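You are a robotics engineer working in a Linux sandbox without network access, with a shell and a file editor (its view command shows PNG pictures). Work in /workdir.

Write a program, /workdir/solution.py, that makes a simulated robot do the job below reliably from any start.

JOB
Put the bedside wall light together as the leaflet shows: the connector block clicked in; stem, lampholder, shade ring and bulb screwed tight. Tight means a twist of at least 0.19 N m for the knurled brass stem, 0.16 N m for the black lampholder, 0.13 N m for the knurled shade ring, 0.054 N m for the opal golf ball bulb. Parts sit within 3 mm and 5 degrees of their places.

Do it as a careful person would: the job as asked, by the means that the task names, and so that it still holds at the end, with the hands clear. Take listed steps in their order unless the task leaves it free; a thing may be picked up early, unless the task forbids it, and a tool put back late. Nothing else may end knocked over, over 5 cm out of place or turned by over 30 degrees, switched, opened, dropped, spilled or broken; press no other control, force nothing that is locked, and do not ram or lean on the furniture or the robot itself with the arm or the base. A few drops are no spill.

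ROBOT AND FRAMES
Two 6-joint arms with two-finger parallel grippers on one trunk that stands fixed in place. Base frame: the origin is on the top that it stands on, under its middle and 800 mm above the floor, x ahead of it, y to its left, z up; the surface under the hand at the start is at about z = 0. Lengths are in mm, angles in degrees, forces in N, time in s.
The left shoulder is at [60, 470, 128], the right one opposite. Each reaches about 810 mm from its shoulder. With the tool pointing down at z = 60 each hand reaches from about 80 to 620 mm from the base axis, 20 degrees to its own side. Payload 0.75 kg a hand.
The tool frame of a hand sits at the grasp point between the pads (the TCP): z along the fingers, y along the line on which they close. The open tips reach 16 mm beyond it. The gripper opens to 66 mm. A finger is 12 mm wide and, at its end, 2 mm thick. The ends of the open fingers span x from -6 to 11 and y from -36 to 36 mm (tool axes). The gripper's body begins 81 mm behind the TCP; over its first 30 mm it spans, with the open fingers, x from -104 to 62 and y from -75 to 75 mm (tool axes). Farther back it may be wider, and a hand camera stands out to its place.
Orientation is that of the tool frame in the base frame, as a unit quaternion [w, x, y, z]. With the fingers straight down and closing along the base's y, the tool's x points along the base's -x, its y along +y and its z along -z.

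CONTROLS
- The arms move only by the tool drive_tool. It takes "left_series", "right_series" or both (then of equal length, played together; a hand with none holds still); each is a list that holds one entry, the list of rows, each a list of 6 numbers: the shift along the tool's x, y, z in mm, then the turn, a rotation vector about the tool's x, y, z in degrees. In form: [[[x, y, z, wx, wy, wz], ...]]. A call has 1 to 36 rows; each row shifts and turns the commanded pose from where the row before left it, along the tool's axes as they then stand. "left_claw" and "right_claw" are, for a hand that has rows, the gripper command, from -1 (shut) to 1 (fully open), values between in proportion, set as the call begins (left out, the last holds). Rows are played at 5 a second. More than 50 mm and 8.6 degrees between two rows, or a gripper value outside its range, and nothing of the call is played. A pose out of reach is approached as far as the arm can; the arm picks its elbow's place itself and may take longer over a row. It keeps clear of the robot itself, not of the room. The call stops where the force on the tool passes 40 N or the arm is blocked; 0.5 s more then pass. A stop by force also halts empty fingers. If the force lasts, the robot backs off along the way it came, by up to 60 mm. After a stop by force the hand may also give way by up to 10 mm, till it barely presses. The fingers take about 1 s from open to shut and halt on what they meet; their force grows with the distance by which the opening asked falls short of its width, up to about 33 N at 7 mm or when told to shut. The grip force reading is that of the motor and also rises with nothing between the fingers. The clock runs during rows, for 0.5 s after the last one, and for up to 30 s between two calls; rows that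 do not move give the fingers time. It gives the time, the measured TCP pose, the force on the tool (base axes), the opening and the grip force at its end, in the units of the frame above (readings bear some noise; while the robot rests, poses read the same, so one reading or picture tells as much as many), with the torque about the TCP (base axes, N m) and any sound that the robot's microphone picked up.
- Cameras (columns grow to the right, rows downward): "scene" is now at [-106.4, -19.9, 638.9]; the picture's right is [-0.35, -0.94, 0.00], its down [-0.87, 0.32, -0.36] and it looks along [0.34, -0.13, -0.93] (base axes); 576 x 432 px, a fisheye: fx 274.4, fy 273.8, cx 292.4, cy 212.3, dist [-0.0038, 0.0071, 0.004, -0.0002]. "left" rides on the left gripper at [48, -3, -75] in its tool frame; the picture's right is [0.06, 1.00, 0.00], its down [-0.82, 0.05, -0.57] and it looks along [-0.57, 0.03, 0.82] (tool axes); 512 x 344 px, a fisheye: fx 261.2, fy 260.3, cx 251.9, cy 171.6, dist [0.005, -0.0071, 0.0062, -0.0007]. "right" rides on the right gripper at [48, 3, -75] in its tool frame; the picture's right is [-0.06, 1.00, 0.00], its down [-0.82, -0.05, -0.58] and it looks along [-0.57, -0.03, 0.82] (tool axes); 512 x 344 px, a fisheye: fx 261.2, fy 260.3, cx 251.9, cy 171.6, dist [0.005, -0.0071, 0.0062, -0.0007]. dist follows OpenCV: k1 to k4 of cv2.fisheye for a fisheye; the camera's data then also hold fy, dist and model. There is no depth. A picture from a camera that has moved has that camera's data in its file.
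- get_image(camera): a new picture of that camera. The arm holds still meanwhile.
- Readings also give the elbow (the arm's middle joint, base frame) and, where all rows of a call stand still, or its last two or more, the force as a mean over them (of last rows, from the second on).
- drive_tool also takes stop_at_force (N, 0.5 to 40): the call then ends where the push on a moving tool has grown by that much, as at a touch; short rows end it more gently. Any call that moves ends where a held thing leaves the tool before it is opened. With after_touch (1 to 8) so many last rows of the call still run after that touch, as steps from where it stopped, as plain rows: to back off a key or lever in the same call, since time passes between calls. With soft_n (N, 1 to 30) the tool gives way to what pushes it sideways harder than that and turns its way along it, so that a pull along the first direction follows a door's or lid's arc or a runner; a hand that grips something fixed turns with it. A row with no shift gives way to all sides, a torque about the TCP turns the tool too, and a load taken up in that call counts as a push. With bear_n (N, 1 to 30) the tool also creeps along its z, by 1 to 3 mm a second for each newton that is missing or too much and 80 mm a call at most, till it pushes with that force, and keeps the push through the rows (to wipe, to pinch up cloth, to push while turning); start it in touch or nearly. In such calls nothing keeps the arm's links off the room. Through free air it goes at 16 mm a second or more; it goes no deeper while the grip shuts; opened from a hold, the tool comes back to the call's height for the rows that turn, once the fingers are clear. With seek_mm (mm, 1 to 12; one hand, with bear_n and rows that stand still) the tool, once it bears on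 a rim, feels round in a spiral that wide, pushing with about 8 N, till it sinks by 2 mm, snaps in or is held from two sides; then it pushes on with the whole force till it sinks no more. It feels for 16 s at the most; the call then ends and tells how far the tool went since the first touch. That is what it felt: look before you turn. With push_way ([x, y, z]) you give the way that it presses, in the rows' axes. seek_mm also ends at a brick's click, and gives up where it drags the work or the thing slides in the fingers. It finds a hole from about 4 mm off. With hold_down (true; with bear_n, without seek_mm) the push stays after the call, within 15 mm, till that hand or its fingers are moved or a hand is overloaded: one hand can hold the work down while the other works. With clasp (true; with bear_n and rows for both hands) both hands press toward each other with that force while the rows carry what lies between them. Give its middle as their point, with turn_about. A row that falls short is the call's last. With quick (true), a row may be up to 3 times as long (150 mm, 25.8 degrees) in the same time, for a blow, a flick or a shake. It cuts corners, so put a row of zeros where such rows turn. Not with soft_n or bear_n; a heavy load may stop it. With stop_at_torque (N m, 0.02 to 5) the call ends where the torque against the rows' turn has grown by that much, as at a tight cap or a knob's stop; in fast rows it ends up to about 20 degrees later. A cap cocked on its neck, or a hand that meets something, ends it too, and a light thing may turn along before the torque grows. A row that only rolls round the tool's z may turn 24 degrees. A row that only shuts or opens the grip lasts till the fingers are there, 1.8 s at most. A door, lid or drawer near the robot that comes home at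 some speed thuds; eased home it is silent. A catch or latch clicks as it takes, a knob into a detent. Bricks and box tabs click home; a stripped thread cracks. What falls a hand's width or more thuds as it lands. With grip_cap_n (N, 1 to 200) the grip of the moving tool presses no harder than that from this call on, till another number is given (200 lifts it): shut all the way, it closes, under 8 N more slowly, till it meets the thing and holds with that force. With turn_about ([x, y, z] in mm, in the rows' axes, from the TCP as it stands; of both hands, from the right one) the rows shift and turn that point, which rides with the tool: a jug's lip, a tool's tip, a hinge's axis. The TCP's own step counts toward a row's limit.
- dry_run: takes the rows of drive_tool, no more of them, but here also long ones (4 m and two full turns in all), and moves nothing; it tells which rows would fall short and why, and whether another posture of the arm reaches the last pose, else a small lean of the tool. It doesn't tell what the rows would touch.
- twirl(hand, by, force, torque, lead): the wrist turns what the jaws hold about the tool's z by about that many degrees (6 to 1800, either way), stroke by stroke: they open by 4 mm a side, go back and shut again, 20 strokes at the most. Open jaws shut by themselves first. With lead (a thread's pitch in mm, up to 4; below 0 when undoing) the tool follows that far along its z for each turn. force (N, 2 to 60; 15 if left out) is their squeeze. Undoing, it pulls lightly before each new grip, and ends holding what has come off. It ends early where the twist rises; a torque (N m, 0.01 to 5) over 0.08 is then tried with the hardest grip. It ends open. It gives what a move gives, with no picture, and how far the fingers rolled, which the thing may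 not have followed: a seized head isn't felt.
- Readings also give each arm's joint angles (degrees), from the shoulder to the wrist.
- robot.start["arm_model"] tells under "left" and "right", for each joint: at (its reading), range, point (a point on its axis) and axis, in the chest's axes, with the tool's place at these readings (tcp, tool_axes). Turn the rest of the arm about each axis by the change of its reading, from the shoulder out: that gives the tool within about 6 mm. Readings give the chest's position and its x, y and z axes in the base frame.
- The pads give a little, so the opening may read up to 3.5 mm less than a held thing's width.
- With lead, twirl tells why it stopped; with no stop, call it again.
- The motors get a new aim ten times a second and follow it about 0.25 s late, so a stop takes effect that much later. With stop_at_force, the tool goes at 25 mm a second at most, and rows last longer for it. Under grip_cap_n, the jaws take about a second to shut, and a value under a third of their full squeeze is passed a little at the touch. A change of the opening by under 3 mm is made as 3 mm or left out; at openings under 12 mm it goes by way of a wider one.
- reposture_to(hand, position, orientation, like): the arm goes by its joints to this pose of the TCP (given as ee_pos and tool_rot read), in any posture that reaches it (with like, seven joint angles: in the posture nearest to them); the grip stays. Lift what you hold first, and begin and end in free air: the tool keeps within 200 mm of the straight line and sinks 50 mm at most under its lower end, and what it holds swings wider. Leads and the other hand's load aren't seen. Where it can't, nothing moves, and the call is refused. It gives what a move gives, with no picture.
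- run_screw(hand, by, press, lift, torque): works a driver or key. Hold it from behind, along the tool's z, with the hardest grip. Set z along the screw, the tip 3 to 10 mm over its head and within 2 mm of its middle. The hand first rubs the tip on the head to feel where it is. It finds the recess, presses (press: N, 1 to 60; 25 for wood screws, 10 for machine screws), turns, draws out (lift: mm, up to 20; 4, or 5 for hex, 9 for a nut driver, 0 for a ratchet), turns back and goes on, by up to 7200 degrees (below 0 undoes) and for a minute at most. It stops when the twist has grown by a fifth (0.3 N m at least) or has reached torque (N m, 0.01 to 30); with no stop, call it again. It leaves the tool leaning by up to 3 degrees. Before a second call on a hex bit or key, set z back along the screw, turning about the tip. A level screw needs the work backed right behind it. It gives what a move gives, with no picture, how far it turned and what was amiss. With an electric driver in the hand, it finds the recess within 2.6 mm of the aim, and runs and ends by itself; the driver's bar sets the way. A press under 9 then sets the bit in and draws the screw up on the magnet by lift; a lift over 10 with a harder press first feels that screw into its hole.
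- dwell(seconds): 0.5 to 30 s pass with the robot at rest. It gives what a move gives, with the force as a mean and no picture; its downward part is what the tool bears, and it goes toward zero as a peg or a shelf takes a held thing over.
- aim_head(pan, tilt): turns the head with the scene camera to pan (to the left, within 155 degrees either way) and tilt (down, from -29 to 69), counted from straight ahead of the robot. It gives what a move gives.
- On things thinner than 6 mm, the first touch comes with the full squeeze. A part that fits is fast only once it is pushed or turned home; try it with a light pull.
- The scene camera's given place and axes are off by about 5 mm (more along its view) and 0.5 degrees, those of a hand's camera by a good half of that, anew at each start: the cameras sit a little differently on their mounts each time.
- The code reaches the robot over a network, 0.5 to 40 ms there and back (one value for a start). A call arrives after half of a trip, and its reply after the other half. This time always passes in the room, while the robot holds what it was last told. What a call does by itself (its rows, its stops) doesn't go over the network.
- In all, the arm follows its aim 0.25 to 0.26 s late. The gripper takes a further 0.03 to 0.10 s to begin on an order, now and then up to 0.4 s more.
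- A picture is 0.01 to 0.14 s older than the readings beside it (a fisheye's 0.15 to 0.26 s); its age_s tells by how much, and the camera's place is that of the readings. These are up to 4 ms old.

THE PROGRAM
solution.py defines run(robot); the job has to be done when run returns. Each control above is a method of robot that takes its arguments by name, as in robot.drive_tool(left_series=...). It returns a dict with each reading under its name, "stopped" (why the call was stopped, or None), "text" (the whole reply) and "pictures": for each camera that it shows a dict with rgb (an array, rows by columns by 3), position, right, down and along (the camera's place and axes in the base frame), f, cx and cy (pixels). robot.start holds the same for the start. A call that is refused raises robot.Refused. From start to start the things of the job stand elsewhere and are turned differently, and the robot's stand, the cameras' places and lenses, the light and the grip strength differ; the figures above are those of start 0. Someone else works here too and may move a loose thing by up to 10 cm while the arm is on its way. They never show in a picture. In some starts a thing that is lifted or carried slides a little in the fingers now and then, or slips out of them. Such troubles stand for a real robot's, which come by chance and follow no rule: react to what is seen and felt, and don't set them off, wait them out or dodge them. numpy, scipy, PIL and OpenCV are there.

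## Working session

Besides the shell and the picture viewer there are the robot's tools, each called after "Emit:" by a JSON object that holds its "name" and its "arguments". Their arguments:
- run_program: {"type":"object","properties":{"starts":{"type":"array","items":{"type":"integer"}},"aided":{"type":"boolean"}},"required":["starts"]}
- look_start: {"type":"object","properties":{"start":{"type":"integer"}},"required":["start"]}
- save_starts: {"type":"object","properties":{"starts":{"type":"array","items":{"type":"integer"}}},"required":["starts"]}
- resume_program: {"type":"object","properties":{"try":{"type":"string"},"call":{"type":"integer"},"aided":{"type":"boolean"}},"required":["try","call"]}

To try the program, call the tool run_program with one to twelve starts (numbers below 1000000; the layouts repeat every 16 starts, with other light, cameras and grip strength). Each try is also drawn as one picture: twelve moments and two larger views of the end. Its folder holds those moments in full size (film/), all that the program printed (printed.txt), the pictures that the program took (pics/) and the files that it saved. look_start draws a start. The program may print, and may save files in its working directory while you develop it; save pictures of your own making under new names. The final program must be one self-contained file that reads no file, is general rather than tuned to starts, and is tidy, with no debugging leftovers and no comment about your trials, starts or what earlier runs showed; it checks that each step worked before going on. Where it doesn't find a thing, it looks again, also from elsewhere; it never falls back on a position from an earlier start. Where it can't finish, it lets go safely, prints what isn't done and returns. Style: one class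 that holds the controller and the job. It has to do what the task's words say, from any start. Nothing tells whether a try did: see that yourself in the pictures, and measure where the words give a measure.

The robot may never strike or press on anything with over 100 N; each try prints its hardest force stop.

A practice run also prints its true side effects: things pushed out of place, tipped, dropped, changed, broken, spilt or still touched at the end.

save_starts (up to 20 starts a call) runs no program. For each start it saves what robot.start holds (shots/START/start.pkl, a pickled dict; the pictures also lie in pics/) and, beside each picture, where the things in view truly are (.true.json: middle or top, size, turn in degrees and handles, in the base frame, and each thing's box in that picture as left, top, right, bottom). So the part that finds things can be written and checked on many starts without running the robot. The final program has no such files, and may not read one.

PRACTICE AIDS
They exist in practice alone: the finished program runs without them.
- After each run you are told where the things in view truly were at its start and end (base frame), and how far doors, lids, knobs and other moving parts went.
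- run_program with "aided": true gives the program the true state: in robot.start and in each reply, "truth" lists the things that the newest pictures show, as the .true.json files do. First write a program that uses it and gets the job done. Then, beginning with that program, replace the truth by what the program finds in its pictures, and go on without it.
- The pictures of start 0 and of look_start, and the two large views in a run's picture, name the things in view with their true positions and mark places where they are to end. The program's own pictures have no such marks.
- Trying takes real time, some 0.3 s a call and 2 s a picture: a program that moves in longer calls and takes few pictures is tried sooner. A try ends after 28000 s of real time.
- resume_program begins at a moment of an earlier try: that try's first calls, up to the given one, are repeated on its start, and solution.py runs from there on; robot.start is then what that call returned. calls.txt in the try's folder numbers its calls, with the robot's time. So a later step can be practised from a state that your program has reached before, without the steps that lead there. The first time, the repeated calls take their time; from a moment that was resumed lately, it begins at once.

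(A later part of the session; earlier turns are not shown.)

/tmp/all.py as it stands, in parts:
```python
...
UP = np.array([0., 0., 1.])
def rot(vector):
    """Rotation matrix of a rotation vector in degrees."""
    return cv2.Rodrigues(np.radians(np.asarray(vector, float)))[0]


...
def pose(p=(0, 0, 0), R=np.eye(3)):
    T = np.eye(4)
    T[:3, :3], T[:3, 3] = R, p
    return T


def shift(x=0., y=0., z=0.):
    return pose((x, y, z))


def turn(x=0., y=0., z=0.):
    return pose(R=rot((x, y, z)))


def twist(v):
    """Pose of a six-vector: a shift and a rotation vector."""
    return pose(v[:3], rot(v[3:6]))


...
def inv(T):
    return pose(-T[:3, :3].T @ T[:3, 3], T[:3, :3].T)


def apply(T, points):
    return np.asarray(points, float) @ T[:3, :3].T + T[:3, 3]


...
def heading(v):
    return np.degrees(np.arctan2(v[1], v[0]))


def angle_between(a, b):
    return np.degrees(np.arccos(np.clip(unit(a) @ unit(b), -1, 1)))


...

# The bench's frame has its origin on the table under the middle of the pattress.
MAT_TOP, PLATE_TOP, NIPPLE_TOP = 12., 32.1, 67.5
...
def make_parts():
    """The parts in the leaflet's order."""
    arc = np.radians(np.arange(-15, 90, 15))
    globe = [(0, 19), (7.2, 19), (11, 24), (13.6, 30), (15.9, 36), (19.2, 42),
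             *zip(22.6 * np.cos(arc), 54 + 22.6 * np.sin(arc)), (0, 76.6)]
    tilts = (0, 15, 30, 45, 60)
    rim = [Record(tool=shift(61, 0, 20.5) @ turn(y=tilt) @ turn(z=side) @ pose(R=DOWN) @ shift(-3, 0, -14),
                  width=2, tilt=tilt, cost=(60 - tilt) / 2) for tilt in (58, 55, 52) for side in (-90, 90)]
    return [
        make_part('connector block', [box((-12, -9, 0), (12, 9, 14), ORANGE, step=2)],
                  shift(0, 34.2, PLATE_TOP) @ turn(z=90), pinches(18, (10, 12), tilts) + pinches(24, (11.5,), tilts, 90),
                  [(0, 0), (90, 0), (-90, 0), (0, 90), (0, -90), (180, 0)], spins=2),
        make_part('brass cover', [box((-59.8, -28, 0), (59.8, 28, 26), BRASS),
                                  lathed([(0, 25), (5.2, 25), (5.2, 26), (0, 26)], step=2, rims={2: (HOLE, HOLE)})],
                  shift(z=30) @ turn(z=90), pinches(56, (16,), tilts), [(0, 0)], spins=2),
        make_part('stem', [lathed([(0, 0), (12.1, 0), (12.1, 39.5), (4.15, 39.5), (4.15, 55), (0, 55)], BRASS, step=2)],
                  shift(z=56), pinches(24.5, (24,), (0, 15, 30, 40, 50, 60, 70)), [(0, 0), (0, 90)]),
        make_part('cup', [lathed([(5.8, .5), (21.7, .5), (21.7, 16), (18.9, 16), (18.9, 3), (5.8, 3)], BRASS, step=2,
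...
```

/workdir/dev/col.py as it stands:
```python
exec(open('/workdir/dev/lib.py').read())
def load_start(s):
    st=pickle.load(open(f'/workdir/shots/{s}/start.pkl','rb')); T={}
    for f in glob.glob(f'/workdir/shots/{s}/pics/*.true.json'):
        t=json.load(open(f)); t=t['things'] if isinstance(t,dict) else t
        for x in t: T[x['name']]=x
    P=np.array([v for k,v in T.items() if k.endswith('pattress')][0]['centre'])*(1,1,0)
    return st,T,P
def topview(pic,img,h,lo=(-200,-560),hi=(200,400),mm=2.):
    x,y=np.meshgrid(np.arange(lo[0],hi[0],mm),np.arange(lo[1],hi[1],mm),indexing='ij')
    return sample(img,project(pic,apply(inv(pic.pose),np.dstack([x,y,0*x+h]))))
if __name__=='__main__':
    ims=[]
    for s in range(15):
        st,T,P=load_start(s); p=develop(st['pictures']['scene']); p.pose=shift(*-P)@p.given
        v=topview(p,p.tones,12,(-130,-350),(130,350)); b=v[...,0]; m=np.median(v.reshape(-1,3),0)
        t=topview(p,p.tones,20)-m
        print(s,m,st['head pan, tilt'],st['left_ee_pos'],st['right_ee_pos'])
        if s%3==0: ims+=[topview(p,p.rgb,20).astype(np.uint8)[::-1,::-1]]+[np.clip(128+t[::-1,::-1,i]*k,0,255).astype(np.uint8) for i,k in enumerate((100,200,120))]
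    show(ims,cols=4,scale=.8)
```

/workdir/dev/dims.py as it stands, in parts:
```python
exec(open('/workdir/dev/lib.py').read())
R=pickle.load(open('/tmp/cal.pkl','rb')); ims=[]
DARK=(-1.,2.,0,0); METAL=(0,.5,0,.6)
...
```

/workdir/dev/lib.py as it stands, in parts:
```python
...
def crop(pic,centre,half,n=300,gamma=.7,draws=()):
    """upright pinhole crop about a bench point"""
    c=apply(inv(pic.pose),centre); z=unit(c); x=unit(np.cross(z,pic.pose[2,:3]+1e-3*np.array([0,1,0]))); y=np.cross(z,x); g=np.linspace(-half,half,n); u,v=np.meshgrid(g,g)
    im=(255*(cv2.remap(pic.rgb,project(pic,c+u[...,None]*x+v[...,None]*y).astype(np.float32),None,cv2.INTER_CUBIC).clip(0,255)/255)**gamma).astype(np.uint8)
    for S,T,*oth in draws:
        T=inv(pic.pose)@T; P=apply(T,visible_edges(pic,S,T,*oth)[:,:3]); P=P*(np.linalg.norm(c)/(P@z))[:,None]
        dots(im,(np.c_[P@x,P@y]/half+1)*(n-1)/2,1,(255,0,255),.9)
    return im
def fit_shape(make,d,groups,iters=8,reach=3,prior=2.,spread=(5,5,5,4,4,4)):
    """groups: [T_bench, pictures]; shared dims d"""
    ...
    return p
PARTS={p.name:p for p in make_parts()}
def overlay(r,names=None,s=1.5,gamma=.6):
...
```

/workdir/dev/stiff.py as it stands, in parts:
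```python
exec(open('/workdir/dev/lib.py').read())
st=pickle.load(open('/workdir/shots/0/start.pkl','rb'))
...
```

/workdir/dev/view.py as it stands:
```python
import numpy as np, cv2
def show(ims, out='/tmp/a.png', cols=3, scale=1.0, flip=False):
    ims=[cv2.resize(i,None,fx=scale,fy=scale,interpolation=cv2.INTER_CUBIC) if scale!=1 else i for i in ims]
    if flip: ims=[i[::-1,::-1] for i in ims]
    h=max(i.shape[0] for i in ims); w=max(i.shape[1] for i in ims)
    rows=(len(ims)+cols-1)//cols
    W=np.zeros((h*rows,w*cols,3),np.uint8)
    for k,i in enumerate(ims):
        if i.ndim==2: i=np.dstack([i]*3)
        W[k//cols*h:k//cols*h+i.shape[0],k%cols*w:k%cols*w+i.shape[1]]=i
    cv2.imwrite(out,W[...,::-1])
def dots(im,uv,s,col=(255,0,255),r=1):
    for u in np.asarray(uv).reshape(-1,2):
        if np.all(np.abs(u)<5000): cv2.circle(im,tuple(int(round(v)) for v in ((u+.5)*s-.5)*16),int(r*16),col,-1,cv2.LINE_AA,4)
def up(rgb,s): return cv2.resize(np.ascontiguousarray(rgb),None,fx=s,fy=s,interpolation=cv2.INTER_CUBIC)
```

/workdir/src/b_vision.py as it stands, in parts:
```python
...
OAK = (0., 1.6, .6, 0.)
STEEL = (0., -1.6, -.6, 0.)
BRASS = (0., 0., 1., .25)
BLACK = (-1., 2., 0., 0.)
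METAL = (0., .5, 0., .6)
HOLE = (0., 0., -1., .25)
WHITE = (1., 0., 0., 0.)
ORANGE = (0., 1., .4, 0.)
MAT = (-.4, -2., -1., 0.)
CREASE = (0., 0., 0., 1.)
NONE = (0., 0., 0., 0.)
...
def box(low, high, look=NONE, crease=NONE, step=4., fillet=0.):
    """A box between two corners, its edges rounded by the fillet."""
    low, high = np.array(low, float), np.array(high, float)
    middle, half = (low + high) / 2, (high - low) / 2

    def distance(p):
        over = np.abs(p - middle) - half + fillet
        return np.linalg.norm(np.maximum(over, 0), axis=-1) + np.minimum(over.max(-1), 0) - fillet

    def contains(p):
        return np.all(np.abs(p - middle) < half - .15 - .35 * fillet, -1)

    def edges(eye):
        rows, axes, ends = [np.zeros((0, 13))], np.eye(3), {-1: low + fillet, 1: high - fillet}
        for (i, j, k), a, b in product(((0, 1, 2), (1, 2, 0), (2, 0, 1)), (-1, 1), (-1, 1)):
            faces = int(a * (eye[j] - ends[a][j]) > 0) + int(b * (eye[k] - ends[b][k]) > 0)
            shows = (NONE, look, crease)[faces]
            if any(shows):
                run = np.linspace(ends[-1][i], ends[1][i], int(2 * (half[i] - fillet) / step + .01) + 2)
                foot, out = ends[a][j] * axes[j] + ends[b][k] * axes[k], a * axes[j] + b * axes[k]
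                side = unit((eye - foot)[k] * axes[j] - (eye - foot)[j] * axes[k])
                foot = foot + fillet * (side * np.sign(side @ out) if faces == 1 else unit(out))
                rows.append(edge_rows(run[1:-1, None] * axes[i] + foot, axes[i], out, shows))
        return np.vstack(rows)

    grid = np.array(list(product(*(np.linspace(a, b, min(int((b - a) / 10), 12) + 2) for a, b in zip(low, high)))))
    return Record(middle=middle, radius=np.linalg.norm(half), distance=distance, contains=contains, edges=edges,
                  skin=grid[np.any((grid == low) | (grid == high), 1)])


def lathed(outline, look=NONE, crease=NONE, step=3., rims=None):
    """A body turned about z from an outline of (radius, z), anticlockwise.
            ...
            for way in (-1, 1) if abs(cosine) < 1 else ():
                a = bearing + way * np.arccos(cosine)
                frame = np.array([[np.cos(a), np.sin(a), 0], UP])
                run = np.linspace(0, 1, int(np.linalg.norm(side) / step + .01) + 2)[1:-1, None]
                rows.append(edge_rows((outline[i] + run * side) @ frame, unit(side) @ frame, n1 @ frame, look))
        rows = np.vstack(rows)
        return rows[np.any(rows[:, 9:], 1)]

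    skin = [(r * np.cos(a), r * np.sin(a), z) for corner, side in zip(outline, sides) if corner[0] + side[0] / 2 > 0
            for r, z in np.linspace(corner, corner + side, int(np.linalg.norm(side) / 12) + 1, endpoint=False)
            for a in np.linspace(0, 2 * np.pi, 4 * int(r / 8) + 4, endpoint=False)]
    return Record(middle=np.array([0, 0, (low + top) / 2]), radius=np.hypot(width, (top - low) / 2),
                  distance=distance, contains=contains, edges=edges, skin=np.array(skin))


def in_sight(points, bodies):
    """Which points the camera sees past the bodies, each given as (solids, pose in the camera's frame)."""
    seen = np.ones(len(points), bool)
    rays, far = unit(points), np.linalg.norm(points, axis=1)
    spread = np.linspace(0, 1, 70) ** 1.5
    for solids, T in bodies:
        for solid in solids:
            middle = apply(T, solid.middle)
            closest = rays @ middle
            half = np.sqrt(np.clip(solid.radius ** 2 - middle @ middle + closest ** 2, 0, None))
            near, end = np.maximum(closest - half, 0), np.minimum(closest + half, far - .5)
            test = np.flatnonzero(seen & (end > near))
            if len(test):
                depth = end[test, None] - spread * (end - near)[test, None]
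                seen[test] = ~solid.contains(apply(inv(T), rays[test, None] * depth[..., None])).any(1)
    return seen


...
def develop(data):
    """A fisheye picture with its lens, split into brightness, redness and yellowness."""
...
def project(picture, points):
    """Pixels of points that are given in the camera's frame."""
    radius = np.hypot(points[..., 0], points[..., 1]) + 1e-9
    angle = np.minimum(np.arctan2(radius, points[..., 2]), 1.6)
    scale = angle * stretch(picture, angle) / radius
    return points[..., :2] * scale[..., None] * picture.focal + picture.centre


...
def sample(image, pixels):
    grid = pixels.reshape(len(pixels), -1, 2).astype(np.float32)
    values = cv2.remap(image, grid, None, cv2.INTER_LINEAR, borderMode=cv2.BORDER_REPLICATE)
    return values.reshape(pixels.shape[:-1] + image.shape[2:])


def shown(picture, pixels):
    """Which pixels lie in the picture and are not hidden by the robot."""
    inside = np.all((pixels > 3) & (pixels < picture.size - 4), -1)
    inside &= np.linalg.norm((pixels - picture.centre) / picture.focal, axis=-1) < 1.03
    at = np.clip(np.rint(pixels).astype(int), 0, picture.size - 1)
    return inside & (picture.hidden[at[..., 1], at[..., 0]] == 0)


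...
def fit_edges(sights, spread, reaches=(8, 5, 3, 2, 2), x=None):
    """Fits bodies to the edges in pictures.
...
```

```bash
cd /workdir && python3 - <<'E'
import re
p='src/b_vision.py'; s=open(p).read()
s=s.replace('''    grid = np.array(list(product(*(np.linspace(a, b, min(int((b - a) / 10), 12) + 2) for a, b in zip(low, high)))))
    return Record(middle=middle, radius=np.linalg.norm(half), distance=distance, contains=contains, edges=edges,
                  skin=grid[np.any((grid == low) | (grid == high), 1)])
''','''    def skin(spacing):
        grid = np.stack(np.meshgrid(*(np.linspace(a, b, int((b - a) / spacing) + 2) for a, b in zip(low, high))), -1)
        return grid[np.any((grid == low) | (grid == high), -1)]

    return Record(middle=middle, radius=np.linalg.norm(half), distance=distance, contains=contains, edges=edges, skin=skin)
''')
a=s.index("    skin = [(r * np.cos(a)"); b=s.index("def in_sight")
s=s[:a]+'''    def skin(spacing):
        return np.array([(r * np.cos(a), r * np.sin(a), z) for corner, side in zip(outline, sides)
                         for r, z in np.linspace(corner, corner + side, int(np.linalg.norm(side) / spacing) + 1, False)
                         for a in np.linspace(0, 2 * np.pi, 4 * int(1.6 * r / spacing) + 4, False)])

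    return Record(middle=np.array([0, 0, (low + top) / 2]), radius=np.hypot(width, (top - low) / 2),
                  distance=distance, contains=contains, edges=edges, skin=skin)


'''+s[b:]
open(p,'w').write(s)
E
cat > /tmp/t.py <<'E'
exec(open('/workdir/dev/lib.py').read().replace("PARTS={p.name:p for p in make_parts()}",""))
R=pickle.load(open('/tmp/cal.pkl','rb'))
G=[]; ims=[]
for run,(A,out,truth,P) in R.items():
    t=[v for k,v in truth.items() if k.endswith('connector block')][0]; c=np.array(t['centre'])-P
    G.append([shift(*c)@turn(z=t['yaw'])@shift(z=-7),[p for p in out if p.tag=='connector block']])
    L=sorted([p for p in out if p.tag=='pattress'],key=lambda p:np.linalg.norm(p.pose[:3,3]))
    ims+=[crop(p,np.array([0,10,32.]),60,400) for p in L[:3]]
LEVER=(1.,-1.,0,0)
def mk(d):
    return [box((-d[0],-d[1],0),(d[0],d[1],d[2]),ORANGE,step=2)]+[box((x-d[3],d[4],d[2]-.3),(x+d[3],d[5],d[6]),LEVER,step=2) for x in (-d[7],0,d[7])]
d=fit_shape(mk,[11.9,8.9,13.5,2.5,-7,7,14.2,7],G,prior=1.)
for T,L in G: ims+=[crop(p,apply(T,(0,0,7)),22,400,draws=[(mk(d),T)]) for p in L[:3]]
show(ims,cols=3)
E
python3 /tmp/t.py
```

```text
[11.92  8.93 13.68  2.17 -7.24  7.05 14.09  7.04] sd [0.05 0.05 0.16 0.04 0.12 0.12 0.18 0.04] share [0.82 0.92]
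   at [-108.98  197.42   13.4 ] tilt 0.4 head 132
   at [-84.03  25.31  13.37] tilt 1.4 head -99
```

View /tmp/a.png

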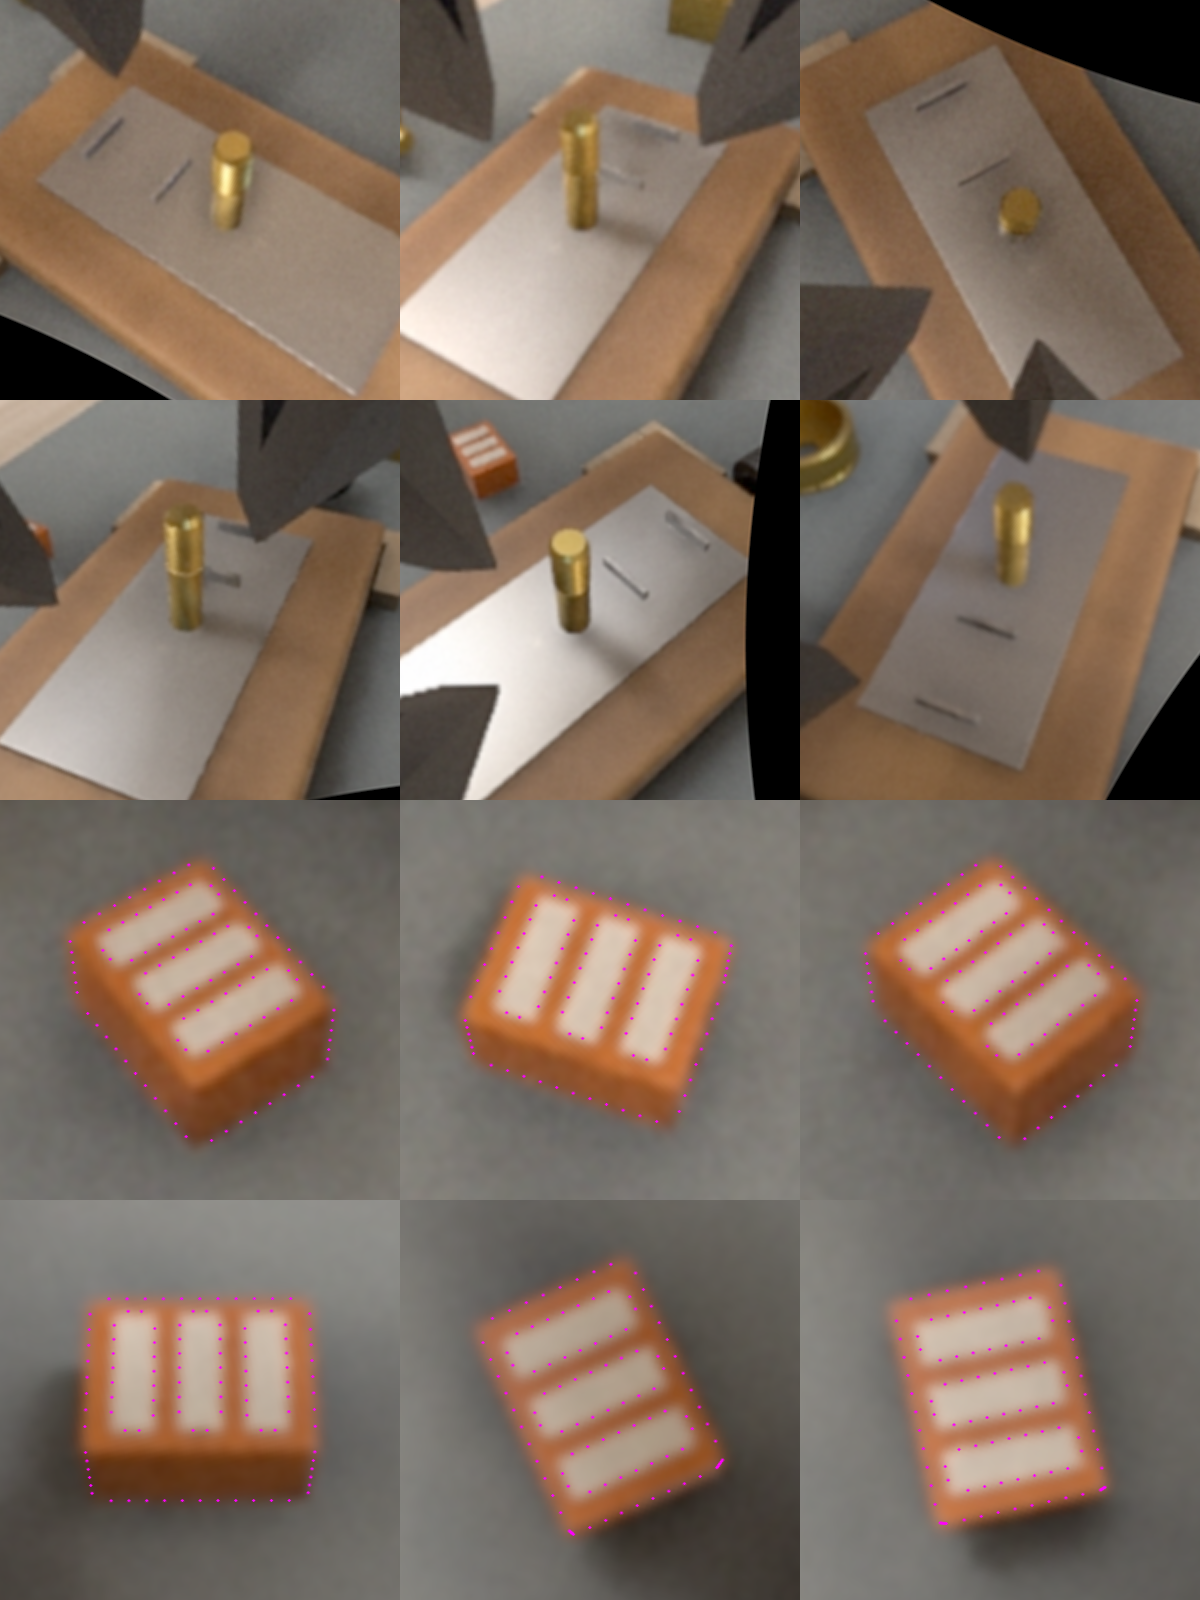

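```bash
cd /workdir && python3 - <<'E'
p='src/b_vision.py'; s=open(p).read()
s=s.replace("ORANGE = (0., 1., .4, 0.)\n","ORANGE = (0., 1., .4, 0.)\nLEVER = (1., -1., 0., 0.)\n")
open(p,'w').write(s)
E
cat > src/d_shapes.py <<'E'


# ------------------------------------------------------------------- bench

# The bench's frame has its origin on the table under the middle of the pattress.
MAT_TOP, PLATE_TOP, NIPPLE_TOP, COVER_TOP = 12., 32.1, 67.5, 56.
BOARD = box((-140, -360, 0), (140, 360, MAT_TOP), MAT, step=10)
PATTRESS = box((-45.5, -80.5, MAT_TOP), (45.5, 80.5, 32), OAK, fillet=6.5)
PLATE = box((-23.5, -54.9, 31.5), (23.5, 54.9, PLATE_TOP), STEEL, step=3)
NIPPLE = lathed([(0, 32), (4.3, 32), (4.3, 51), (4.75, 51.5), (4.75, NIPPLE_TOP), (0, NIPPLE_TOP)], BRASS, step=2)
BENCH = [BOARD, PATTRESS, PLATE, NIPPLE]
CLIPS = (20.5, 47.9)
DOWN = np.diag([-1., 1., -1.])

# The corner blocks round the pattress, and the wooden stand for the bulb.
FIXTURES = [box((x, y, MAT_TOP), (x + 24, y + 24, 23)) for x in (-56, 32) for y in (-91, 67)]
FIXTURES.append(box((37, -343, MAT_TOP), (63, -317, 28), fillet=5))


# ------------------------------------------------------------------- parts

# A colour is what keeps all of these sums positive: weights of the brightness, the redness
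# and the yellowness, each beyond the mat's, and a constant.
BRASSY = [(0, -8, 8, -1.4), (0, 12, 0, -1.4)]
INKY = [(-5, 0, 0, -2), (0, 0, -10, 2.5), (0, 16, 0, 1.3)]
MILKY = [(8, -24, 0, -1.6), (6, 0, 0, -1.5)]
RUDDY = [(2.5, 20, -10, -3.1)]


def pinches(width, heights, tilts, spin=0., point=(2, 0, 10), cost=0.):
    """Holds across a part's middle: from above at tilt 0, else tilted about the line of the jaws.

    The point of the tool's frame comes to lie on the part's axis at each of the heights.
    """
    return [Record(tool=shift(z=height) @ turn(z=spin) @ turn(y=tilt) @ pose(R=DOWN) @ inv(pose(point)),
                   width=width, tilt=abs(tilt), cost=cost + abs(tilt) / 15 + rank + (tilt < 0))
            for rank, height in enumerate(heights) for tilt in sorted({t * way for t in tilts for way in (-1, 1)})]


def make_part(name, colour, solids, seat, entry, holds, rests, thread=None, spare=(), spins=24, squeeze=200):
    """A part's own frame has its origin in the middle of its foot, and z upward when it is fitted.

    entry is how far above its seat it first meets the lamp, rests are the ways that it can
    lie, holds serve to fit it, and spare ones only to move it about.
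    """
    skin = np.vstack([solid.skin(1.2) for solid in solids])
    coarse = np.vstack([solid.skin(11) for solid in solids])
    middle = UP * skin[:, 2].max() / 2
    return Record(name=name, colour=colour, solids=solids, seat=seat, entry=entry, holds=holds, rests=rests,
                  thread=thread, spare=list(spare), squeeze=squeeze, round=spins > 2,
                  spins=[turn(z=360 * i / spins) for i in range(spins)], skin=skin, middle=middle,
                  radius=np.linalg.norm(skin - middle, axis=1).max(), balls=np.c_[coarse, np.zeros(len(coarse))],
                  pose=None, fitted=False)


def make_thread(pitch, tight, width, height, depth=10, squeeze=15):
    """A thread, the twist at which it is tight, and the hold along its axis that turns it."""
    return Record(pitch=pitch, tight=tight, squeeze=squeeze, hold=pinches(width, [height], [0], point=(0, 0, depth))[0])


def make_parts():
    """The parts in the leaflet's order."""
    level, steep, over = (0, 15, 30, 45, 60), (15, 30, 40, 50, 60, 70), (90, 105, 120, 135, 150)
    arc = np.radians(np.arange(-15, 90, 15))
    globe = [(0, 19), (7.2, 19), (11, 24), (13.6, 30), (15.9, 36), (19.2, 42),
             *zip(22.6 * np.cos(arc), 54 + 22.6 * np.sin(arc)), (0, 76.6)]
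    rim = [Record(tool=shift(61, 0, 20.5) @ turn(y=tilt) @ turn(z=side) @ pose(R=DOWN) @ shift(-3, 0, -14),
                  width=3, tilt=tilt, cost=(60 - tilt) / 2) for tilt in (58, 55, 52) for side in (-90, 90)]
    stem, holder = make_thread(1.5, .19, 24.5, 24), make_thread(1.5, .16, 27, 34)
    ring, bulb = make_thread(3, .13, 43, 12), make_thread(2.8, .054, 45, 54, depth=4, squeeze=10)
    levers = [box((x - 2.2, -7.1, 13.4), (x + 2.2, 7.1, 14.1), LEVER, step=2.5) for x in (-7, 0, 7)]
    return [
        make_part('connector block', RUDDY, [box((-12, -9, 0), (12, 9, 13.7), ORANGE, step=2)] + levers,
                  shift(0, np.mean(CLIPS), PLATE_TOP) @ turn(z=90), 4, pinches(18, (10.5, 12), level[:3]),
                  [(0, 0), (90, 0), (-90, 0), (0, 90), (0, -90), (180, 0)], spins=2,
                  spare=pinches(18, (10,), (45, 60)) + pinches(24, (11,), level, 90)
                  + pinches(18, (7,), (60,) + over, point=(2, 0, 13), cost=2)
                  + pinches(24, (7,), (60,) + over, 90, point=(2, 0, 13), cost=2)),
        make_part('brass cover', BRASSY,
                  [box((-59.8, -28, 0), (59.8, 28, 26), BRASS),
                   lathed([(0, 25), (5.2, 25), (5.2, 26), (0, 26)], step=2, rims={2: (HOLE, HOLE)})],
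                  shift(z=COVER_TOP - 26) @ turn(z=90), 12.5, pinches(56, (16,), level), [(0, 0)], spins=2),
        make_part('stem', BRASSY,
                  [lathed([(0, 0), (12.1, 0), (12.1, 39.5), (4.15, 39.5), (4.15, 55), (0, 55)], BRASS, step=2)],
                  shift(z=COVER_TOP), 11.5, [stem.hold], [(0, 0), (0, 90)], stem,
                  pinches(24.5, (24,), steep) + pinches(24.5, (20, 30, 10), over[:2], cost=2)),
        make_part('cup', BRASSY,
                  [lathed([(5.8, .5), (21.7, .5), (21.7, 16), (18.9, 16), (18.9, 3), (5.8, 3)], BRASS, step=2,
                          rims={3: (CREASE, CREASE)})],
                  shift(z=96), 15, pinches(44, (10.5, 12.5), level), [(0, 0), (0, 180), (0, 90)],
                  spare=pinches(44, (6,), over)),
        make_part('lampholder', INKY,
                  [lathed([(0, 0), (14.5, 0), (14.5, 17.8), (19.5, 17.8), (19.5, 21.1), (13.3, 21.1), (13.3, 50),
                           (0, 50)], BLACK, step=2)],
                  shift(z=99), 12, [holder.hold], [(0, 0), (0, 102), (0, 75), (0, 180)], holder,
                  pinches(27, (34, 38), steep) + pinches(39, (19.5,), (50, 60, 70) + over, cost=4)),
        make_part('shade', MILKY,
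                  [lathed([(15.4, 0), (24, 0), (70, 23), (68.1, 24.5), (24, 2), (15.4, 2)],
                          rims={3: (WHITE, WHITE), 5: (WHITE, WHITE)})],
                  shift(z=120), 29, rim, [(0, 0)]),
        make_part('shade ring', INKY,
                  [lathed([(14.4, 1), (21.6, 1), (21.6, 12.9), (14.4, 12.9)], BLACK, step=2, rims={3: (BLACK, CREASE)})],
                  shift(z=122), 27, [ring.hold], [(0, 0), (0, 30), (0, 90)], ring, pinches(43, (10, 12), level)),
        make_part('bulb', MILKY,
                  [lathed(globe, WHITE, step=2), lathed([(0, 0), (3.3, 0), (6.3, 3), (6.3, 19), (0, 19)], METAL, step=2)],
                  shift(z=131), 18, [bulb.hold] + pinches(45, (54,), (15, 30, 45, 55, 65, 75, 85), point=(2, 0, 5)),
                  [(0, 73), (0, 60), (0, 92)], bulb, pinches(45, (54,), over[:2], point=(2, 0, 5)), squeeze=20)]


def resting(part, rest, yaw, x, y, ground):
    """The part's pose when it lies in one of its rests with its middle over x, y."""
    T = shift(x, y) @ turn(z=yaw) @ turn(*rest) @ shift(*-part.middle)
    return shift(z=ground - np.min(part.skin @ T[2, :3]) - T[2, 3]) @ T


def nudged(part, T, x):
    """The pose T, shifted and turned about the part's middle along the outer frame's axes."""
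    middle = apply(T, part.middle)
    return pose(middle + x[:3], rot(x[3:6])) @ shift(*-middle) @ T


def squared(part, T):
    """The same pose of a round part, spun so that its y lies level."""
    return T @ turn(z=heading(-T[2, :2])) if part.round and abs(T[2, 2]) < .995 else T


def tilt_of(T):
    return angle_between(T[:3, 2], UP)
E
cat > src/g_search.py <<'E'


# --------------------------------------------------------------- searching

TABLE_TONES = np.array([.42, .15, .12])


def on_board(x, y, margin=0.):
    return (np.abs(x) < 140 - margin) & (np.abs(y) < 360 - margin)


def floor_pixels(picture, centre, half, spacing, height):
    """The pixels of a grid on a level plane; half counts its steps to each side of the centre."""
    x, y = np.mgrid[-half[0]:half[0] + 1, -half[1]:half[1] + 1] * spacing
    return project(picture, apply(inv(picture.pose), np.dstack([x + centre[0], y + centre[1], 0 * x + height])))


def cast(points, eye, centre, half, spacing, height):
    """The shape that a body covers on that grid, as seen from the eye."""
    points = points[points[:, 2] < eye[2] - 20]
    at = eye[:2] + (points[:, :2] - eye[:2]) * (eye[2] - height) / (eye[2] - points[:, 2:])
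    at = np.rint((at - centre) / spacing).astype(int) + half
    shape = np.zeros((2 * half + 1,) * 2, np.uint8)
    shape[tuple(at[np.all((at >= 0) & (at <= 2 * half), 1)].T)] = 1
    return cv2.morphologyEx(shape, cv2.MORPH_CLOSE, np.ones((3, 3), np.uint8))


def mat_tones(picture):
    """The tones of the mat in this picture, from what it shows of the mat and of the table."""
    x, y = np.mgrid[-200:141:10, -560:381:10].reshape(2, -1)
    mat, table = on_board(x, y, 8) & ((np.abs(x) > 75) | (np.abs(y) > 110)), ~on_board(x, y, -20)
    points = apply(inv(picture.pose), np.c_[x, y, MAT_TOP * mat])
    pixels, area = project(picture, points), np.linalg.norm(points, axis=1) ** -3
    tones, area = sample(picture.tones, pixels), area * shown(picture, pixels)
    for where, beyond in ((mat & (area > 0), 0), (table & (area > 0), TABLE_TONES)):
        if area[where].sum() > .2 * area.sum():
            some, weight = tones[where] - beyond, area[where]
            near = cdist(*[some[:, 1:]] * 2) < .03
            return np.median(some[near[np.argmax(near @ weight)]], 0)
    return np.median(picture.tones, (0, 1)) - TABLE_TONES / 2


def tint_of(picture, colour):
    """How much each pixel looks like the colour, from -1 to 1; zero where the robot hides it."""
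    limits = np.array(colour, np.float32)
    sums = (picture.tones - np.float32(mat_tones(picture))) @ limits[:, :3].T + limits[:, 3]
    return np.clip(sums.min(-1), -1, 1) * (picture.hidden == 0)


def spot(picture, part, tint, centre, ground, reach, known):
    """Scores and poses, best first, in which the part fills a patch of its colour near the centre.

    known holds points of things that have the same colour and are not the part.
    """
    spacing, height, eye = np.clip(part.radius / 20, 1.2, 3), ground + 12, picture.pose[:3, 3]
    half = int((1.7 * part.radius + 6) / spacing)
    steps = int(reach / spacing)
    pixels = floor_pixels(picture, centre, [half + steps] * 2, spacing, height)
    view = sample(tint, pixels) * shown(picture, pixels)
    if part.colour is RUDDY:
        view = np.maximum(view, cv2.morphologyEx(view, cv2.MORPH_CLOSE, np.ones((7, 7), np.uint8)))
    if np.sum(view > .3) * spacing ** 2 < .3 * part.radius ** 2:
        return []
    view[cv2.dilate(cast(known, eye, centre, half + steps, spacing, height), None, iterations=2) > 0] = 0
    found = []
    for rest in part.rests:
        yaws = range(0, 180, 6) if len(part.rests) == 1 else range(0, 360, 15)
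        for yaw in [0] if part.round and rest[1] % 180 == 0 else yaws:
            T = resting(part, rest, yaw, *centre, ground)
            body = np.float32(cast(apply(T, part.skin), eye, centre, half, spacing, height))
            rim = cv2.dilate(body, np.ones((3, 3), np.uint8), iterations=int(5 / spacing) + 1) - body
            scores = (cv2.matchTemplate(view, body / (body.sum() + 1), cv2.TM_CCORR)
                      - cv2.matchTemplate(np.maximum(view, 0), rim / (rim.sum() + 1), cv2.TM_CCORR))
            at = np.array(np.unravel_index(np.argmax(scores), scores.shape))
            found.append(Record(score=scores.max(), rest=rest, pose=shift(*(at - steps) * spacing) @ T))
    return sorted(found, key=lambda f: -f.score)


def find_pattress(picture):
    """The likeliest pose of the bench in the base's frame, by the redness of oak, mat and table."""
    picture.pose, centre, spacing = picture.given, (330, 0), 4
    view = sample(picture.tones[..., 1], floor_pixels(picture, centre, (85, 130), spacing, 28))
    view = np.clip(view - np.median(view), -.3, .3)
    x, y = np.mgrid[-30:31, -42:43] * spacing
    found = []
    for yaw in range(-45, 46, 3):
        u, v, _ = np.abs(np.dstack([x, y, 0 * x]) @ rot((0, 0, yaw))).transpose(2, 0, 1)
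        shape = .37 * ((u < 45) & (v < 80)) - .22 * ((u < 23) & (v < 55))
        scores = cv2.matchTemplate(view, np.float32(shape), cv2.TM_CCOEFF_NORMED)
        at = np.array(np.unravel_index(np.argmax(scores), scores.shape))
        found.append((scores.max(), yaw, *(centre + spacing * (at - (55, 88)))))
    _, yaw, x, y = max(found)
    T = shift(x, y) @ turn(z=yaw)
    fit = fit_edges([(picture, BENCH[:3], lambda x: inv(picture.pose) @ T @ twist(x), ())],
                    (8, 8, .5, .1, .1, 3), (6, 4, 3, 2, 2))
    return T @ shift(*fit.x[:2]) @ turn(z=fit.x[5]) if fit.share > .5 else None


def clip_contrast(picture, side):
    """How clearly two clips show on one half of the plate."""
    total = 0.
    for y in CLIPS:
        pixels = floor_pixels(picture, (0, side * y), (10, 8), .5, PLATE_TOP + 1)
        if not shown(picture, pixels).all():
            return None
        across = sample(picture.tones[..., 0], pixels).mean(0)
        total += np.ptp(across - np.linspace(across[0], across[-1], len(across)))
    return total
E
cat > dev/tsearch.py <<'E'
exec(open('/workdir/dev/col.py').read().split("if __name__")[0])
WORD = {'brass cover': 'cover', 'lampholder': 'black lampholder', 'shade ring': 'ring', 'shade': 'dish shade'}
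ims=[]
for s in range(15):
    st,T,P=load_start(s); p=develop(st['pictures']['scene']); t0=time.time(); B=find_pattress(p); t1=time.time()
    if B is None: print(s,'none'); continue
    p.pose=inv(B)@p.given
    f=fit_edges([(p,BENCH[:3],lambda x:inv(p.pose)@twist(x),())],(8,8,4,.5,.5,1),(4,3,2,2)); p.pose=inv(twist(f.x))@p.pose
    o=[]
    for part in make_parts():
        tint=tint_of(p,part.colour); F=[]
        for c in product(range(-150,151,75),range(-525,376,75)):
            F+=spot(p,part,tint,np.array(c,float),MAT_TOP*on_board(*c),40,np.zeros((0,3)))[:1]
        F.sort(key=lambda f:-f.score); t=[v for k,v in T.items() if k.endswith(WORD.get(part.name,part.name))][0]; c=np.array(t['centre'])-P
        d=[np.linalg.norm((apply(f.pose,part.middle)-c)[:2]) for f in F]
        good=[(f.score,x,f.rest) for f,x in zip(F,d) if x<20][:1]; bad=[f.score for f,x in zip(F,d) if x>=20][:1]
        o.append('%s %s/%s'%(part.name[-4:],'%.2f(%.0f,%d)'%(good[0][0],good[0][1],good[0][2][1]) if good else '--','%.2f'%bad[0] if bad else '--'))
    print(s,(B[:2,3]-P[:2]).round(),'%.1f %.1f'%(t1-t0,time.time()-t1),' '.join(o))
E
python3 dev/tsearch.py
```

```text
0 [ 2. -6.] 0.0 15.4 lock 0.85(3,90)/0.23 over 0.68(0,0)/0.28 stem 0.65(8,0)/0.54 cup 0.68(11,90)/0.77 lder 0.79(2,102)/0.48 hade 0.52(0,0)/-0.44 ring 0.74(13,90)/0.59 bulb 0.36(2,92)/0.51
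1 [-2.  2.] 0.0 16.2 lock 0.82(1,0)/0.28 over 0.67(0,0)/0.29 stem --/0.54 cup 0.68(11,90)/0.48 lder 0.70(8,102)/0.56 hade 0.70(0,0)/-0.22 ring 0.69(7,30)/0.55 bulb 0.55(14,60)/0.52
2 [ 9. -2.] 0.0 15.3 lock 0.85(1,0)/0.35 over 0.68(0,0)/0.28 stem --/0.54 cup 0.69(13,90)/0.49 lder 0.87(2,102)/0.55 hade 0.50(3,0)/-0.40 ring 0.67(8,30)/0.71 bulb -0.63(10,60)/0.41
3 [ 2. -0.] 0.0 17.0 lock 0.86(4,90)/0.36 over 0.72(1,0)/0.17 stem 0.20(13,0)/0.59 cup 0.64(11,90)/0.45 lder 0.74(1,102)/0.56 hade 0.33(0,0)/-0.42 ring 0.67(6,30)/0.55 bulb 0.27(12,60)/0.43
4 [ 0. -2.] 0.0 17.0 lock 0.86(2,90)/0.30 over 0.67(1,0)/0.17 stem --/0.60 cup 0.68(9,90)/0.47 lder 0.74(3,75)/0.62 hade 0.47(3,0)/-0.36 ring 0.67(3,0)/0.55 bulb 0.05(10,60)/0.41
5 [-5.  5.] 0.0 15.7 lock 0.88(1,0)/0.04 over 0.65(1,0)/0.07 stem 0.47(1,90)/0.53 cup 0.67(13,90)/0.47 lder 0.87(8,102)/0.66 hade 0.12(0,0)/-0.17 ring 0.69(6,30)/0.73 bulb --/0.48
6 [4. 9.] 0.0 15.8 lock 0.86(3,90)/0.26 over 0.68(0,0)/0.30 stem 0.68(1,90)/0.57 cup 0.72(11,90)/0.60 lder 0.70(2,75)/0.48 hade 0.39(3,0)/-0.40 ring 0.16(1,30)/0.61 bulb 0.20(12,60)/0.39
7 [ 5. -4.] 0.0 15.2 lock 0.87(0,0)/0.34 over 0.68(3,0)/-0.06 stem 0.35(1,90)/0.58 cup 0.68(9,90)/0.46 lder 0.69(3,75)/0.41 hade 0.48(0,0)/-0.38 ring --/0.53 bulb 0.41(9,60)/0.43
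8 [4. 9.] 0.0 15.7 lock 0.80(4,90)/0.03 over 0.67(0,0)/0.29 stem 0.62(10,0)/0.54 cup 0.69(12,90)/0.77 lder 0.75(2,102)/0.61 hade 0.60(3,0)/-0.27 ring 0.69(1,30)/0.62 bulb --/0.55
9 [ 9. 11.] 0.0 14.9 lock 0.85(2,0)/0.01 over 0.69(1,0)/-0.15 stem 0.70(12,0)/0.56 cup 0.73(11,90)/0.79 lder 0.75(8,102)/0.67 hade 0.53(0,0)/-0.41 ring 0.66(1,30)/0.59 bulb 0.43(7,60)/0.45
10 [ 1. -0.] 0.0 16.8 lock 0.86(4,90)/0.19 over 0.68(0,0)/0.31 stem 0.40(2,90)/0.61 cup 0.66(11,90)/0.47 lder 0.81(0,102)/0.54 hade 0.54(0,0)/-0.38 ring 0.69(3,0)/0.58 bulb 0.00(12,92)/0.44
11 [10.  5.] 0.0 16.5 lock 0.77(3,0)/0.12 over 0.68(2,0)/-0.10 stem 0.42(1,90)/0.54 cup 0.66(11,90)/0.46 lder 0.75(4,102)/0.59 hade 0.14(0,0)/-0.49 ring 0.69(7,30)/0.62 bulb -0.07(15,60)/0.37
12 [-7.  6.] 0.0 16.4 lock 0.88(2,90)/0.39 over 0.78(9,0)/-0.21 stem 0.37(1,90)/0.50 cup 0.61(0,0)/0.48 lder 0.83(4,75)/0.47 hade 0.57(3,0)/-0.55 ring 0.59(4,0)/0.59 bulb 0.39(10,60)/0.45
13 [ 5. -3.] 0.0 17.6 lock 0.84(1,0)/0.02 over 0.64(3,0)/-0.02 stem 0.42(1,90)/0.54 cup 0.65(11,90)/0.46 lder 0.76(3,75)/0.84 hade -0.03(0,0)/-0.25 ring 0.70(6,30)/0.64 bulb --/0.41
14 [6. 6.] 0.0 17.6 lock 0.88(1,0)/0.16 over 0.71(0,0)/0.31 stem 0.43(11,0)/0.58 cup 0.67(10,90)/0.64 lder 0.69(2,102)/0.48 hade 0.43(0,0)/-0.38 ring 0.52(6,30)/0.55 bulb 0.19(7,60)/0.41
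```

```bash
cd /workdir
cat > /tmp/t.py <<'E'
exec(open('/workdir/dev/col.py').read().split("if __name__")[0])
ims=[]
for s in (0,3,4,11):
    st,T,P=load_start(s); p=develop(st['pictures']['scene']); B=find_pattress(p); p.pose=inv(B)@p.given
    print(mat_tones(p))
    R=((-170,-420),(190,340),1.5)
    ims+=[topview(p,p.rgb,24,*R).astype(np.uint8)[::-1,::-1]]
    ims+=[np.dstack([(127+127*topview(p,tint_of(p,c),24,*R)[::-1,::-1]).astype(np.uint8) for c in (BRASSY,MILKY,INKY)])]
    ims+=[(127+127*topview(p,tint_of(p,RUDDY),24,*R)[::-1,::-1]).astype(np.uint8)]
show(ims,cols=3)
E
python3 /tmp/t.py
```

```text
[ 4.69 -0.02  0.03]
[4.72 0.03 0.06]
[4.68 0.01 0.02]
[ 4.66 -0.01  0.05]
```

View /tmp/a.png

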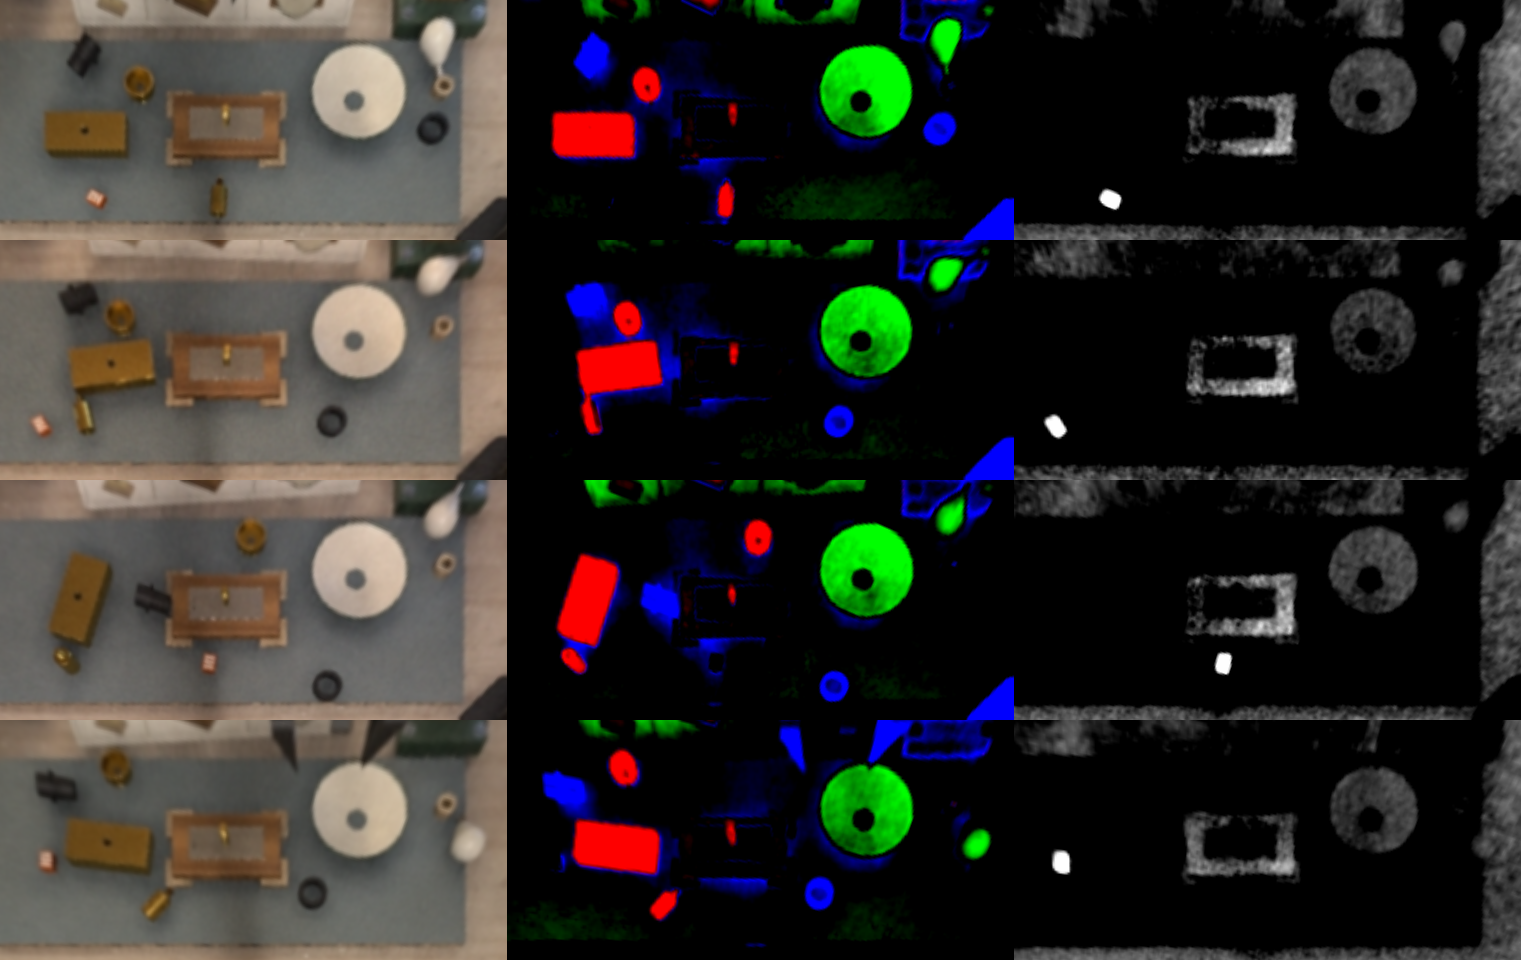

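```bash
cd /workdir && cat > /tmp/t.py <<'E'
exec(open('/workdir/dev/lib.py').read())
R=pickle.load(open('/tmp/cal.pkl','rb'))
# keep a light copy of the calibrated pictures
out={}
for run,(A,pics,truth,P) in R.items():
    out[run]=([Record(rgb=np.rint(p.rgb).clip(0,255).astype(np.uint8),focal=p.focal,centre=p.centre,dist=p.dist,size=p.size,hidden=p.hidden,pose=p.pose,tag=p.tag,hand=p.hand) for p in pics],truth,P)
    t=[v for k,v in truth.items() if k.endswith('connector block')][0]; c=np.array(t['centre'])-P; T=shift(*c)@turn(z=t['yaw'])
    for p in pics:
        if p.tag in('connector block',):
            m=mat_tones(p); g=lambda x: sample(p.tones,project(p,apply(inv(p.pose),np.array(x,float)[None])))[0]-m
            e=inv(T)@p.pose; 
            print(p.hand,m,'rim',g(apply(T,(10.6,0,7.6))),'side',g(apply(T,(0,9*np.sign(e[1,3]),1))),'lever',g(apply(T,(0,0,8))),'oak',g((-32,20,32)))
    print([[None if c is None else round(float(c),2) for c in (clip_contrast(p,1),clip_contrast(p,-1))] for p in pics if p.tag=='pattress'])
pickle.dump(out,open('/workdir/dev/light.pkl','wb'))
E
python3 /tmp/t.py; ls -la dev/light.pkl; rm /tmp/cal.pkl
```

```text
left [4.43 0.04 0.08] rim [-0.1   0.68  0.73] side [-0.31  0.63  0.5 ] lever [0.67 0.1  0.07] oak [-0.16  0.31  0.18]
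left [4.55 0.03 0.07] rim [-0.04  0.66  0.65] side [-0.45  0.69  0.65] lever [0.68 0.09 0.06] oak [-0.17  0.34  0.21]
left [4.49 0.03 0.07] rim [-0.19  0.68  0.69] side [-0.44  0.66  0.55] lever [0.6  0.11 0.07] oak [-0.78  0.07  0.09]
left [4.68 0.04 0.07] rim [0.05 0.52 0.37] side [-0.7   0.72  0.95] lever [0.64 0.11 0.07] oak [-0.09  0.14 -0.03]
left [4.55 0.04 0.07] rim [0.14 0.39 0.27] side [-0.98  0.7   0.77] lever [0.47 0.13 0.11] oak [-1.5   0.13  0.05]
left [4.55 0.03 0.07] rim [-0.08  0.65  0.67] side [-0.71  0.65  0.67] lever [0.59 0.11 0.07] oak [ 0.08  0.   -0.  ]
[[0.71, 0.02], [0.14, 0.01], [0.31, None], [0.5, 0.03], [0.89, 0.04], [0.97, 0.04], [0.19, 0.02], [0.45, 0.05], [0.13, 0.02], [0.44, 0.03], [0.43, 0.03], [0.7, None], [0.72, 0.03], [0.18, 0.02], [0.72, 0.02], [0.73, 0.01], [0.4, 0.02], [0.17, 0.02], [0.63, 0.02], [0.78, 0.03], [0.8, 0.02], [0.92, 0.02], [0.25, 0.01], [None, 0.02]]
left [4.7  0.   0.04] rim [-0.16  0.61  0.49] side [-1.04  0.67  0.66] lever [0.41 0.1  0.09] oak [-0.28  0.38  0.32]
left [4.67 0.01 0.04] rim [-0.26  0.61  0.41] side [-0.21  0.47  0.25] lever [0.27 0.12 0.12] oak [-0.51  0.39  0.4 ]
left [4.61 0.01 0.04] rim [0.01 0.56 0.36] side [0.03 0.49 0.28] lever [0.55 0.1  0.07] oak [-0.89  0.1   0.04]
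left [4.57 0.   0.04] rim [0.15 0.41 0.22] side [-0.81  0.6   0.42] lever [0.53 0.11 0.08] oak [-0.13  0.35  0.3 ]
left [4.66 0.01 0.04] rim [0.11 0.45 0.26] side [-0.75  0.59  0.41] lever [0.54 0.11 0.07] oak [-0.15  0.35  0.31]
left [4.63 0.01 0.04] rim [0.09 0.45 0.26] side [-0.87  0.64  0.52] lever [0.53 0.11 0.08] oak [-0.75  0.26  0.22]
[[0.48, 0.01], [0.1, None], [0.14, 0.02], [0.47, 0.02], [0.81, 0.09], [0.82, 0.05], [0.14, None], [0.38, None], [0.15, 0.01], [0.42, None], [0.36, None], [0.46, None], [0.73, 0.02], [0.28, 0.01], [0.95, 0.02], [0.51, 0.03], [0.67, 0.01], [0.3, 0.01], [None, 0.01], [None, 0.01], [0.8, 0.01], [0.48, 0.01], [0.34, None], [0.59, None]]
-rw-r--r-- 1 agent agent 101533096 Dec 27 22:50 dev/light.pkl
```

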